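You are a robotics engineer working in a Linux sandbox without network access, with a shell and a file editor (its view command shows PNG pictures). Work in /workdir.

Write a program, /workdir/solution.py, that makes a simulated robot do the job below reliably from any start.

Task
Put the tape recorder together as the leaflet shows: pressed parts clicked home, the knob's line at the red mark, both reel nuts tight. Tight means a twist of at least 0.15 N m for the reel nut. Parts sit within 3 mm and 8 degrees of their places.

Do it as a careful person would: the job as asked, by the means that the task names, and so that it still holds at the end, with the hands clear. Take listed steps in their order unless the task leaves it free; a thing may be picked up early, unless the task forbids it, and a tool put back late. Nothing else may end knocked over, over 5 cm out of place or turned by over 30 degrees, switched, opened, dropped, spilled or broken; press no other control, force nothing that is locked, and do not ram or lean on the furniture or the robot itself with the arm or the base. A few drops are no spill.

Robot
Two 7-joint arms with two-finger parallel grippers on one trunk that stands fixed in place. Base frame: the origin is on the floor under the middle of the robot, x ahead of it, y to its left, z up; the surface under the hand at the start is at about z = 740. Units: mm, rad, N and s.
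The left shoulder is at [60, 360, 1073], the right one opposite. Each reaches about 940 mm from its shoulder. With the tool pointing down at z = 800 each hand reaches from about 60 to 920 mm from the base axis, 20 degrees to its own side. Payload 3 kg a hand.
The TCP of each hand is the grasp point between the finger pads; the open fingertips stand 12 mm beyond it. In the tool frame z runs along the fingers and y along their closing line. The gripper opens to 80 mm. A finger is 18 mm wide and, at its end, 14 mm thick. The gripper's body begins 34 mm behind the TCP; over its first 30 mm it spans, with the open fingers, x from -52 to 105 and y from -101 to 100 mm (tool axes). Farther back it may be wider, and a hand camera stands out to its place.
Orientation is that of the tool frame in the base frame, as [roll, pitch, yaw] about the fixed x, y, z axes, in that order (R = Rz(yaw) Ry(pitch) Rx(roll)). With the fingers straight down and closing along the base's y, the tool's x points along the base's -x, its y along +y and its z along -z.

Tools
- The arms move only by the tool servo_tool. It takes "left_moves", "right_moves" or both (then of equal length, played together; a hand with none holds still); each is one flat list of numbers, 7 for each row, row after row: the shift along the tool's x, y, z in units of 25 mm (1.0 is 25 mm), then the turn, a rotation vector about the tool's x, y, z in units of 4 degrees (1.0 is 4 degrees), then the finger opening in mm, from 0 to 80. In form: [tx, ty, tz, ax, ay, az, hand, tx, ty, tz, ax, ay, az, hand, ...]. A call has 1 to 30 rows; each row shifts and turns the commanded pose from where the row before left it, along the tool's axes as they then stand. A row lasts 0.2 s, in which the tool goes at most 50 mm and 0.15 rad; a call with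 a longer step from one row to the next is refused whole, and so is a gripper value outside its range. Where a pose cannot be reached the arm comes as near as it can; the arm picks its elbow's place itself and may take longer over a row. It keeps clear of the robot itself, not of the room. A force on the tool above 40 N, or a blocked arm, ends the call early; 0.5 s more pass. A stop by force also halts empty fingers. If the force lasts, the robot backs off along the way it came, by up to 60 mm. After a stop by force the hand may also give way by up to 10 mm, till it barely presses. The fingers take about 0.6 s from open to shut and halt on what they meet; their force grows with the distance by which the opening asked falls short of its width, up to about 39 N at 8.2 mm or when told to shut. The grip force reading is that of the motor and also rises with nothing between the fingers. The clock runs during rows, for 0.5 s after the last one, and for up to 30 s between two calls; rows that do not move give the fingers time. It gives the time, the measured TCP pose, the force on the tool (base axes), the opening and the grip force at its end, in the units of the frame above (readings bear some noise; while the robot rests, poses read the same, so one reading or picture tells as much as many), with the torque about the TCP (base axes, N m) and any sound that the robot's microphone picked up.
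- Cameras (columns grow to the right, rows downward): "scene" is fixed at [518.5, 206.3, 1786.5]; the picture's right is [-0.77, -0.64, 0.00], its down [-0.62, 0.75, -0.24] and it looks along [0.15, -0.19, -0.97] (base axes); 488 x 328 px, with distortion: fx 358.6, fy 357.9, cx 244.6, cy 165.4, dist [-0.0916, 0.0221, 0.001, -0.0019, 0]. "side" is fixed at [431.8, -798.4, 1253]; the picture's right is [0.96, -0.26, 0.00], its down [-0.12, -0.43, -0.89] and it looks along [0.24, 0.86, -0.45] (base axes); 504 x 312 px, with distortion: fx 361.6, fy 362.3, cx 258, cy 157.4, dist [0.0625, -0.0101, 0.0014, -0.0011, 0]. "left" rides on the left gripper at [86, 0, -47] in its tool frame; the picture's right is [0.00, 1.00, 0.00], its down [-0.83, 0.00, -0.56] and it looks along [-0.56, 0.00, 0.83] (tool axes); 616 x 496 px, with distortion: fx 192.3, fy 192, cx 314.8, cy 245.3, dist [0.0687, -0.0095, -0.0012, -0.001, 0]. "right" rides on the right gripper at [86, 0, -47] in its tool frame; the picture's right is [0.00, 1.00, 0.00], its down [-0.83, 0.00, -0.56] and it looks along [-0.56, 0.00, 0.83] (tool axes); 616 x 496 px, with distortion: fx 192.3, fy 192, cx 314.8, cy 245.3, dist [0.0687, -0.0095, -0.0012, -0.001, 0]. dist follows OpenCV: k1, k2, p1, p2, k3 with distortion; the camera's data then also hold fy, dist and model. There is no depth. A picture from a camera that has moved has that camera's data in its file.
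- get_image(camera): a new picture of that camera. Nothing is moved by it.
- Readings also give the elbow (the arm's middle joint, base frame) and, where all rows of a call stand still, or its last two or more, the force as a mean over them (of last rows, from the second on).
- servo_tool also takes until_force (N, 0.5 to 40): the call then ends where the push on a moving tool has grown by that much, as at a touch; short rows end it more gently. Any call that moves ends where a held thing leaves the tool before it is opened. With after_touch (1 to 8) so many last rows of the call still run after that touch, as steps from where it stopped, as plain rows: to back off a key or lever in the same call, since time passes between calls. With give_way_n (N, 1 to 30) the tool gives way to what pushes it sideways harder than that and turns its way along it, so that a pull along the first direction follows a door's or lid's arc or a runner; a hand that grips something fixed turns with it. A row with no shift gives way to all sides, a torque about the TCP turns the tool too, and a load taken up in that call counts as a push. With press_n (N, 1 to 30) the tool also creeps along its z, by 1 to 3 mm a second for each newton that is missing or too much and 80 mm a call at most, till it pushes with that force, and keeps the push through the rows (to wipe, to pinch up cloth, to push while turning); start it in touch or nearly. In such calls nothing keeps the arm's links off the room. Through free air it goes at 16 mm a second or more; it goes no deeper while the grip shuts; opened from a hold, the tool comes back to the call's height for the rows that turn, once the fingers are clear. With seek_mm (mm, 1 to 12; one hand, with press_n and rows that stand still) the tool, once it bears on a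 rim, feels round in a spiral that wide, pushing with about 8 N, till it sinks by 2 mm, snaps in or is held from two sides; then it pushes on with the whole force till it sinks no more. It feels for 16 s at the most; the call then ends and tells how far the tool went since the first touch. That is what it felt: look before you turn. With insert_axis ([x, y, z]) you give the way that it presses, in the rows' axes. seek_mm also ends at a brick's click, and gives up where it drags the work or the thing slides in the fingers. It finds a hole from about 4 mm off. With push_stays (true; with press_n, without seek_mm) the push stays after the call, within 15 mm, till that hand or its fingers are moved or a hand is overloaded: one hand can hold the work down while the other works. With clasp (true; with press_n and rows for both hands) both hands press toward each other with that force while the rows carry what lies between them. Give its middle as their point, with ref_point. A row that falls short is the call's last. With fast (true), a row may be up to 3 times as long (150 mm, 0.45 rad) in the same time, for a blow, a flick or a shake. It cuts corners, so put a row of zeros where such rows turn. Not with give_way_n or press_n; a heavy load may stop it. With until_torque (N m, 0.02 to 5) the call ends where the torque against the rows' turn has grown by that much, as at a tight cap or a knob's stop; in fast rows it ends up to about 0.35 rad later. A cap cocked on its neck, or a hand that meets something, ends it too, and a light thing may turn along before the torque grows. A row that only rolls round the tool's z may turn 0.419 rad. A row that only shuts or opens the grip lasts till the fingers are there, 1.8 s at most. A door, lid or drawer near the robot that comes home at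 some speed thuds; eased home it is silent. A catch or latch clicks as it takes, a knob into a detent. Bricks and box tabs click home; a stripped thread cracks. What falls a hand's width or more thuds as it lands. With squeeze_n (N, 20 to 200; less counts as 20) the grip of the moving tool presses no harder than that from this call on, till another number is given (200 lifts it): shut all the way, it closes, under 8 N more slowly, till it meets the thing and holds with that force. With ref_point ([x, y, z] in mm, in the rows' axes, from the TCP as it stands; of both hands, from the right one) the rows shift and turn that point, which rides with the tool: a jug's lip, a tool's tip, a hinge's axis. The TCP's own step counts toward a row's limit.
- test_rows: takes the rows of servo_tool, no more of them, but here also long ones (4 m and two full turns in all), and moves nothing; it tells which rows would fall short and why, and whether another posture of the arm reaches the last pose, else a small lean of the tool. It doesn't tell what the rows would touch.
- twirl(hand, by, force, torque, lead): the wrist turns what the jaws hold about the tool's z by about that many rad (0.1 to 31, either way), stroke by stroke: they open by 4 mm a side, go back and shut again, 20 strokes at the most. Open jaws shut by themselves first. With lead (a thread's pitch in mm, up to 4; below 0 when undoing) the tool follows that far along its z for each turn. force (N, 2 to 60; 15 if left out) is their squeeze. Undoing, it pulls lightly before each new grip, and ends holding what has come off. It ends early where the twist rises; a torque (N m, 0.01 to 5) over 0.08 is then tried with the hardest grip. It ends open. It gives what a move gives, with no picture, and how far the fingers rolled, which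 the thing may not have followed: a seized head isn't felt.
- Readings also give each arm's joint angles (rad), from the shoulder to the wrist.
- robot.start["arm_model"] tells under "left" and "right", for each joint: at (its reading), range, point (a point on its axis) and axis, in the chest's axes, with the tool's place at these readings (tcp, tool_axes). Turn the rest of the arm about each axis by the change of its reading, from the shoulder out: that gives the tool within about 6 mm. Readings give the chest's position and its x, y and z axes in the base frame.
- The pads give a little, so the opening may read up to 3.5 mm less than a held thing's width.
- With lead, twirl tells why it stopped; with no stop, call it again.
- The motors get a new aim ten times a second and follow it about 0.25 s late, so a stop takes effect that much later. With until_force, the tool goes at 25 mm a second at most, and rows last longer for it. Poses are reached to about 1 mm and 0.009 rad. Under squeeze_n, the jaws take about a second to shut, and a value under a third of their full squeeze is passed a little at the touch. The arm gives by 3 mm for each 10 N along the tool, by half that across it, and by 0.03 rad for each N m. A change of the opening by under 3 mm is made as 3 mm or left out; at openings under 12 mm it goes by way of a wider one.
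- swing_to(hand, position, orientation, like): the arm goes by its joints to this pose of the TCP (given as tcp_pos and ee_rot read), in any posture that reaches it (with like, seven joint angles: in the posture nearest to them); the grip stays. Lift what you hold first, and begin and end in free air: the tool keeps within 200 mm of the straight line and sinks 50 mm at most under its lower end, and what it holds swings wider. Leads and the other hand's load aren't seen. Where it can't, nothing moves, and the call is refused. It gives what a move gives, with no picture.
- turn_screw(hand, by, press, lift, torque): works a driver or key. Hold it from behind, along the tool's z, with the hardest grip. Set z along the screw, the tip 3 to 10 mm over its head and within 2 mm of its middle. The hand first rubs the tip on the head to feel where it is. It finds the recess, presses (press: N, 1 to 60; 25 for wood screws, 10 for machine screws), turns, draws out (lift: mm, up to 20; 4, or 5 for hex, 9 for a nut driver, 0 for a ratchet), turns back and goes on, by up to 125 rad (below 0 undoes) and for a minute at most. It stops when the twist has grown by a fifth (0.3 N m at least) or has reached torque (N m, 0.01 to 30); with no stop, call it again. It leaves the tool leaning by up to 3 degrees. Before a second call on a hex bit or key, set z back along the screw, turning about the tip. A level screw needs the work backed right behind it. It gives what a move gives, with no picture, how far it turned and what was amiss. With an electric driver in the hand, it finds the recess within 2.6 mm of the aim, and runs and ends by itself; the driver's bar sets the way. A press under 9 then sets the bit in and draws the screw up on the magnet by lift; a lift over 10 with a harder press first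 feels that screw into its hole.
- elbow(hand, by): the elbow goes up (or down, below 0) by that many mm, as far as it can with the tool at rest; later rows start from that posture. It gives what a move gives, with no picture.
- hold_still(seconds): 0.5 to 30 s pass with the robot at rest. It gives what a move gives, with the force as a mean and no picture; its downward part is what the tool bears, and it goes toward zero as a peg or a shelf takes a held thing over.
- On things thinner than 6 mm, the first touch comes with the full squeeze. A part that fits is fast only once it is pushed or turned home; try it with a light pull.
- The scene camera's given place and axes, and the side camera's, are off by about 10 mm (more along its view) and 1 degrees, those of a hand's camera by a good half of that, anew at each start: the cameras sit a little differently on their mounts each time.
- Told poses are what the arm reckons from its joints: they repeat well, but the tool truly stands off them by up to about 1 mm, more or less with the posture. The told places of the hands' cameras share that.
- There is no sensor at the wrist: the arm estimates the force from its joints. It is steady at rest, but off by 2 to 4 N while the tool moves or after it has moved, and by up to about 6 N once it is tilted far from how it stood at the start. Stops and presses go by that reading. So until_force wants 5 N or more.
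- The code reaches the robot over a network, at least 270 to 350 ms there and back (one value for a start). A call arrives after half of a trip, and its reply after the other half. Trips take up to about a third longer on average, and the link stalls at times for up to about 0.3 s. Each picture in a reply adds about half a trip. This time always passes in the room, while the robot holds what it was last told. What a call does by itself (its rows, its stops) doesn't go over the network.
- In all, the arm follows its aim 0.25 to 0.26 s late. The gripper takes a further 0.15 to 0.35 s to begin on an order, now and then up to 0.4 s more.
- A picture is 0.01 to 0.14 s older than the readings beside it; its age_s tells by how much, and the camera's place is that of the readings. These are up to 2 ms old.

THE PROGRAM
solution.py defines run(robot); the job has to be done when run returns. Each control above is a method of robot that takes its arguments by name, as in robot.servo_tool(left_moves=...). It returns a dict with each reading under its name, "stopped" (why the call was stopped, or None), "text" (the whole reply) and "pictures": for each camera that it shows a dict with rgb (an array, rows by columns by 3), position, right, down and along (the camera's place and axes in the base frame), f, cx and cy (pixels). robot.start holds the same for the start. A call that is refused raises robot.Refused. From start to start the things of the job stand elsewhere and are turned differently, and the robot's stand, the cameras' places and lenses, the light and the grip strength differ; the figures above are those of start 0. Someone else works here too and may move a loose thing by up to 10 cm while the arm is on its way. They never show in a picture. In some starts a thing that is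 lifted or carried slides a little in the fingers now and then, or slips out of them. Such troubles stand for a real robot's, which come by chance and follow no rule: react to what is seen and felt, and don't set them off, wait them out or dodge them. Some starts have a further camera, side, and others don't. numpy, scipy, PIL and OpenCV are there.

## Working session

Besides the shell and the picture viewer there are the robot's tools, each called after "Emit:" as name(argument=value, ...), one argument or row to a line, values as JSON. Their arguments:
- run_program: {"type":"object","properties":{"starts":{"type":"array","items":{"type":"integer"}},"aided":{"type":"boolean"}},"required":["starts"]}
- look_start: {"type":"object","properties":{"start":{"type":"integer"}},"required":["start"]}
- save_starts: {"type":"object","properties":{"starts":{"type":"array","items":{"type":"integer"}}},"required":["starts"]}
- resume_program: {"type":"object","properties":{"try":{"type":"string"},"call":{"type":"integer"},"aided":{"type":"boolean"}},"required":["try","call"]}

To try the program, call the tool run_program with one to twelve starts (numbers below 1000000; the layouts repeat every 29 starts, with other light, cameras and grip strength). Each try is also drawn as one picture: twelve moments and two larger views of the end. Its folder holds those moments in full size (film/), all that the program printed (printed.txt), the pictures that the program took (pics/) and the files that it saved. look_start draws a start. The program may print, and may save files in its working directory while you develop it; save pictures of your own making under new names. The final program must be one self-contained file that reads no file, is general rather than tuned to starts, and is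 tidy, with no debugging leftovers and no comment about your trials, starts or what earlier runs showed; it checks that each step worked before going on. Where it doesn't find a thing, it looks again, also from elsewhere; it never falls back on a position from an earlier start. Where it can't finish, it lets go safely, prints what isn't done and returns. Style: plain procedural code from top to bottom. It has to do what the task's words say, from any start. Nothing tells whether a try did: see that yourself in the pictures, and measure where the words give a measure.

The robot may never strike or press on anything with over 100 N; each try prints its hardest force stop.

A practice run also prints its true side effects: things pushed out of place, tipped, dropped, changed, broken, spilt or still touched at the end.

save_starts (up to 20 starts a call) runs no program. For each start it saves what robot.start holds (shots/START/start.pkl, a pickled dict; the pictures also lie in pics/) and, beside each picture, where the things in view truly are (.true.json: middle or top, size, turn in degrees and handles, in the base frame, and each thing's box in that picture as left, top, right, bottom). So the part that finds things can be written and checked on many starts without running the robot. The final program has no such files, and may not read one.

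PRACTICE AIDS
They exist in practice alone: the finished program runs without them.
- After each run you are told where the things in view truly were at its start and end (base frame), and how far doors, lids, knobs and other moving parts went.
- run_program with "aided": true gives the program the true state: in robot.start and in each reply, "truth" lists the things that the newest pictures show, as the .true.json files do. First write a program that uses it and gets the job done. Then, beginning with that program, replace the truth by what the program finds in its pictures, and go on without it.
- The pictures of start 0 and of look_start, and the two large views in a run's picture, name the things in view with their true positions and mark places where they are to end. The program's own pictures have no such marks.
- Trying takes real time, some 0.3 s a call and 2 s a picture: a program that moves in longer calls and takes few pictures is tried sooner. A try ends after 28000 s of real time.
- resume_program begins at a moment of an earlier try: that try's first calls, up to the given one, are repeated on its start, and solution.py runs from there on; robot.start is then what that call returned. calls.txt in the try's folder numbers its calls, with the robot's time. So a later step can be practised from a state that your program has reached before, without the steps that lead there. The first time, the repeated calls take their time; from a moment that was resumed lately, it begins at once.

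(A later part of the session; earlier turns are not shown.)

View /workdir/runs/038_start263/film.png

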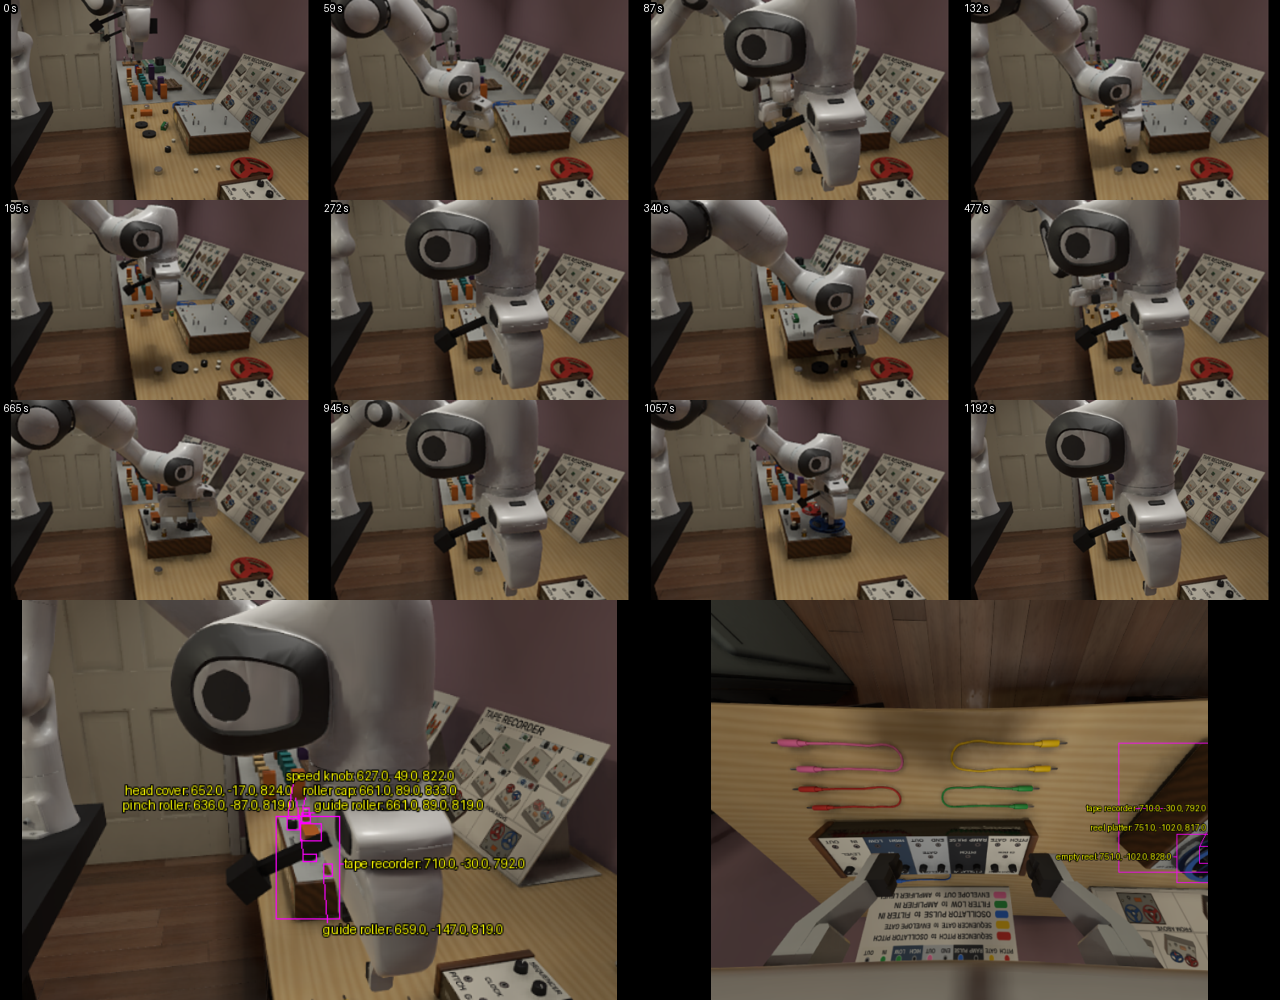

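View /workdir/runs/038_start283/film.png

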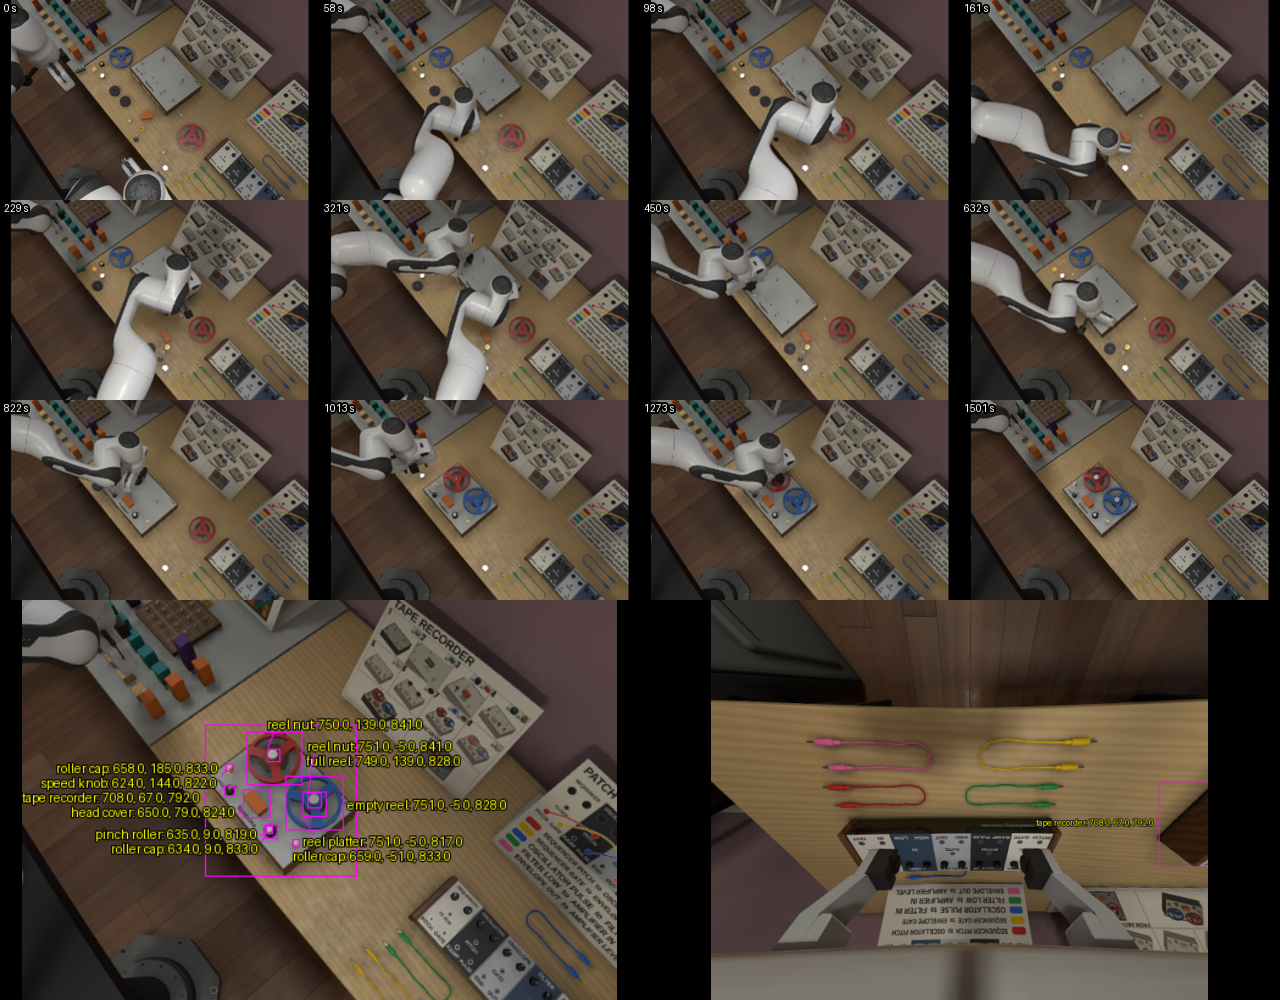

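View /workdir/runs/037_start260/film.png

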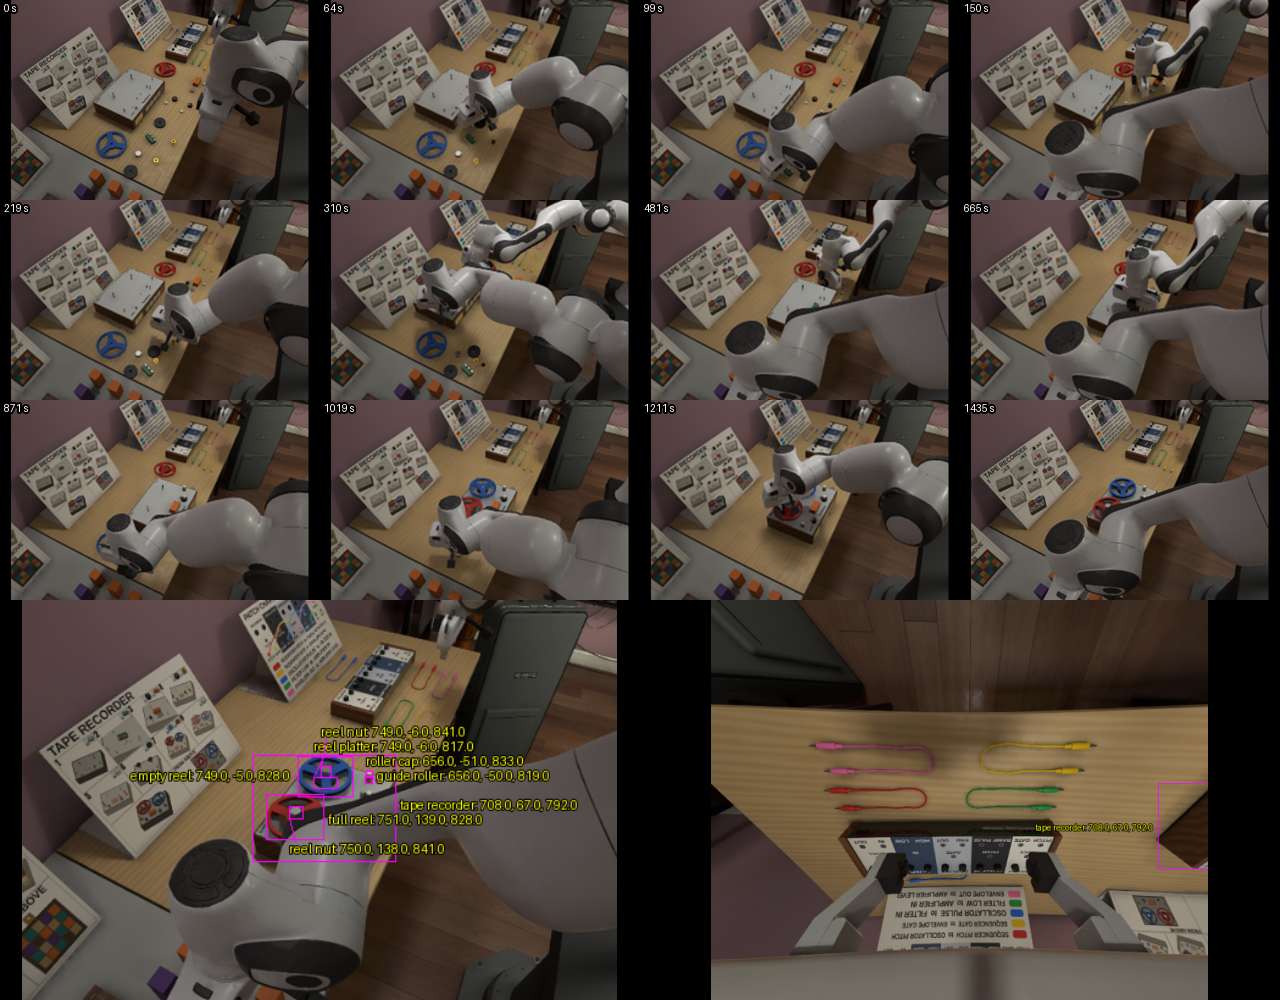

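```bash
cd /workdir && for r in runs/037_* runs/038_*; do echo "$r: $(ls $r/pics | grep png | tail -4 | tr '\n' ' ')"; done; sed -n '/^def run/,$p' solution.py
```

```text
runs/037_start255: 532_left.png 535_right.png 541_right.png 561_right.png 
runs/037_start257: 558_left.png 561_right.png 567_right.png 588_right.png 
runs/037_start258: 582_left.png 585_right.png 591_right.png 612_right.png 
runs/037_start259: 521_left.png 524_right.png 532_right.png 556_right.png 
runs/037_start260: 595_left.png 598_right.png 606_right.png 626_right.png 
runs/037_start262: 508_left.png 511_right.png 517_right.png 536_right.png 
runs/038_start263: 452_left.png 455_right.png 464_right.png 486_right.png 
runs/038_start265: 552_left.png 555_right.png 561_right.png 586_right.png 
runs/038_start268: 563_right.png 566_left.png 574_left.png 595_left.png 
runs/038_start270: 543_left.png 546_right.png 553_right.png 574_right.png 
runs/038_start275: 543_left.png 546_right.png 552_right.png 576_right.png 
runs/038_start283: 622_left.png 625_right.png 631_right.png 650_right.png 
def run(robot):
    begin(robot)
    S['sites'] = leaflet()
    try:
        map_room(find_parts(find_deck()))
        give_sites()
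        bring_deck_near()
        measure_deck()
        assemble()
    except Exception as trouble:  # whatever went wrong, the hands let go safely
        print('Stopped:', trouble)
    withdraw()
    missing = [site['kind'] for site in S['sites'] if not site.get('done')]
    print('Not done: ' + ', '.join(missing) if missing else 'The tape recorder is put together.')
```

```bash
cd /workdir && python3 - <<'E'
import glob, cv2, numpy as np
tiles=[]
for r in sorted(glob.glob('runs/037_*')+glob.glob('runs/038_*')):
    p=sorted(glob.glob(r+'/pics/*.png'))[-1]
    im=cv2.imread(p)[20:440,70:550]
    cv2.putText(im,r.split('start')[1],(5,25),0,0.9,(0,255,255),2)
    tiles.append(im)
cv2.imwrite('dev/tmp/ends_037_038.png',np.vstack([np.hstack(tiles[i:i+4]) for i in range(0,12,4)]))
E
```

```text
(no output)
```

View /workdir/dev/tmp/ends_037_038.png

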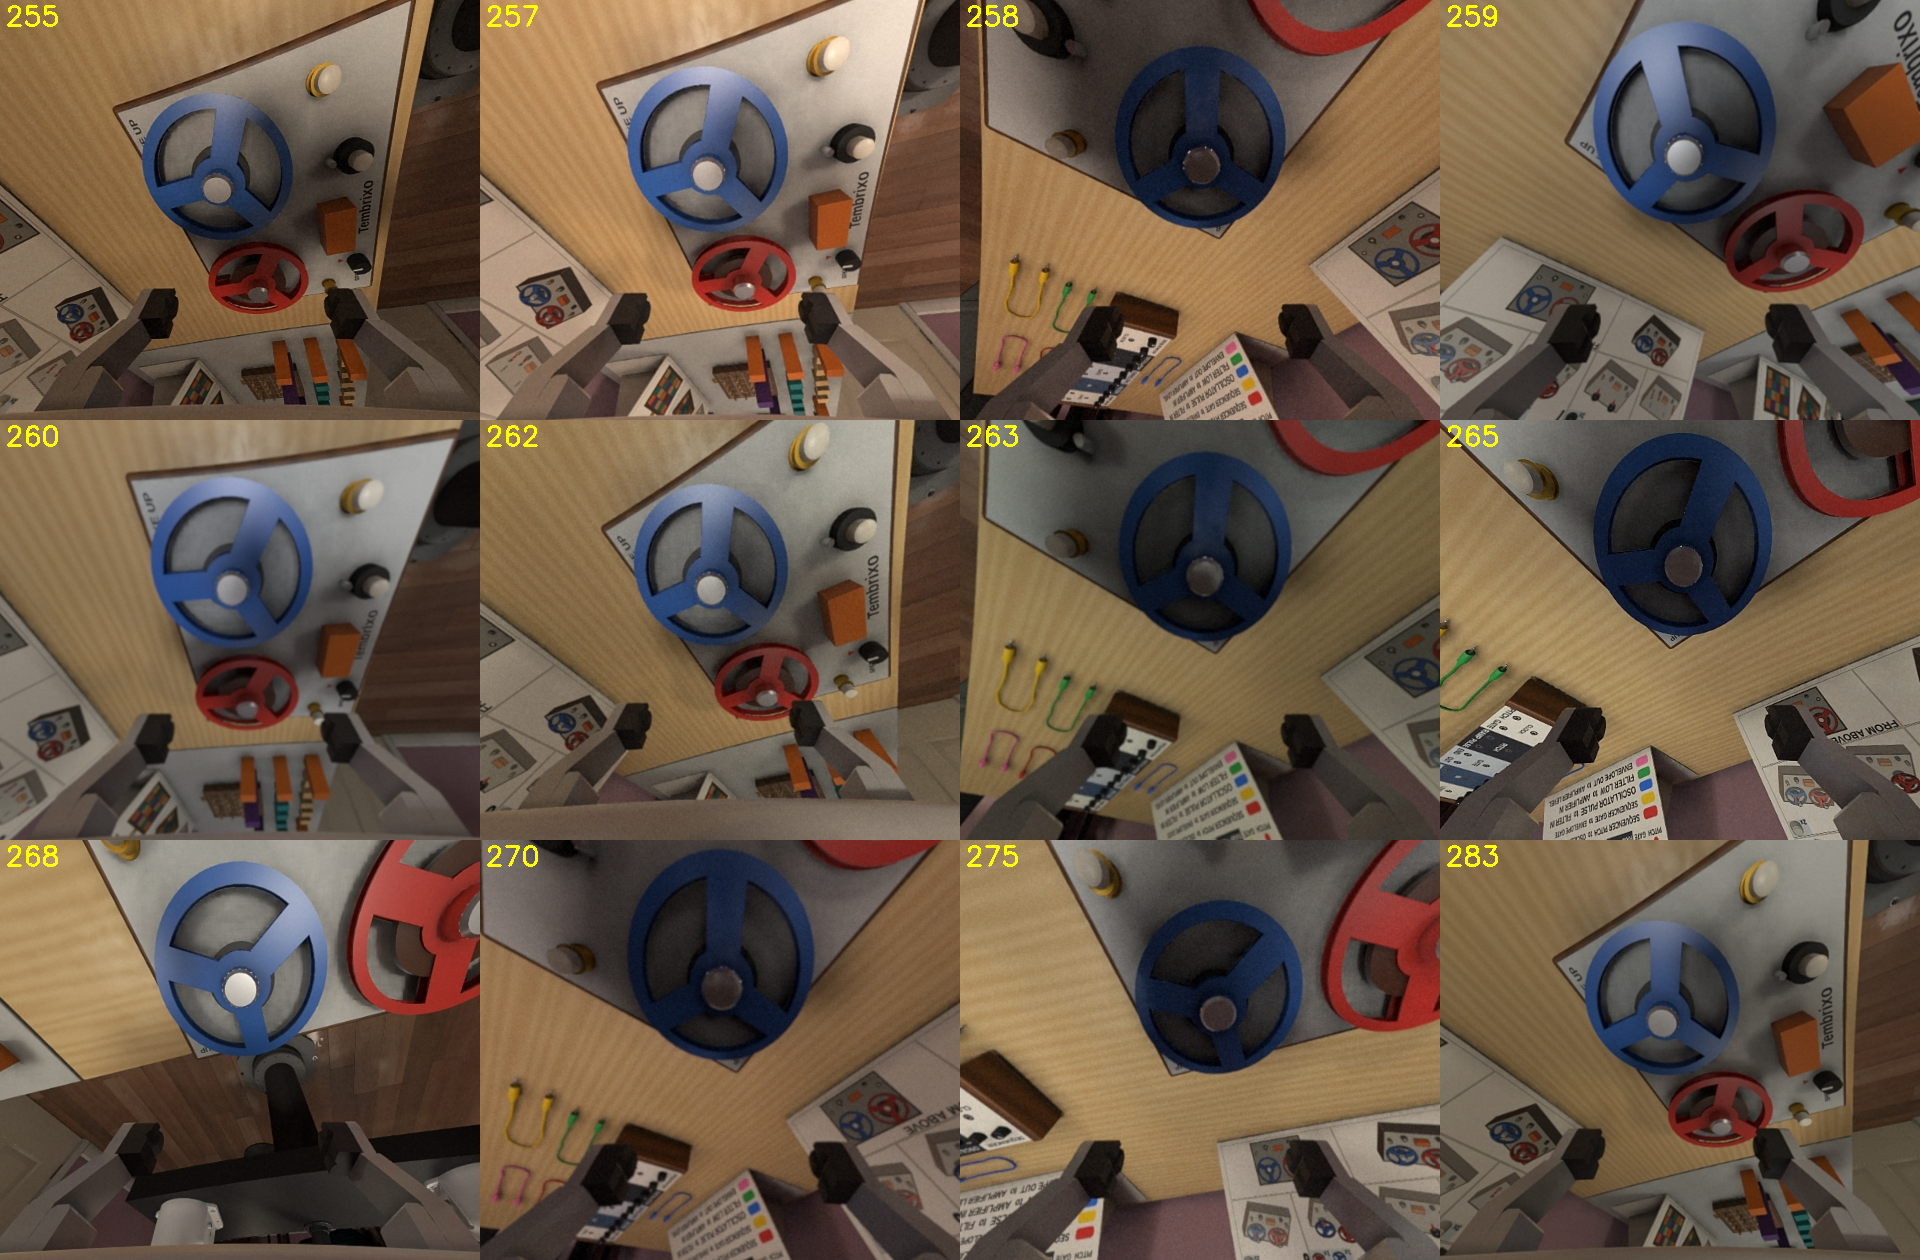

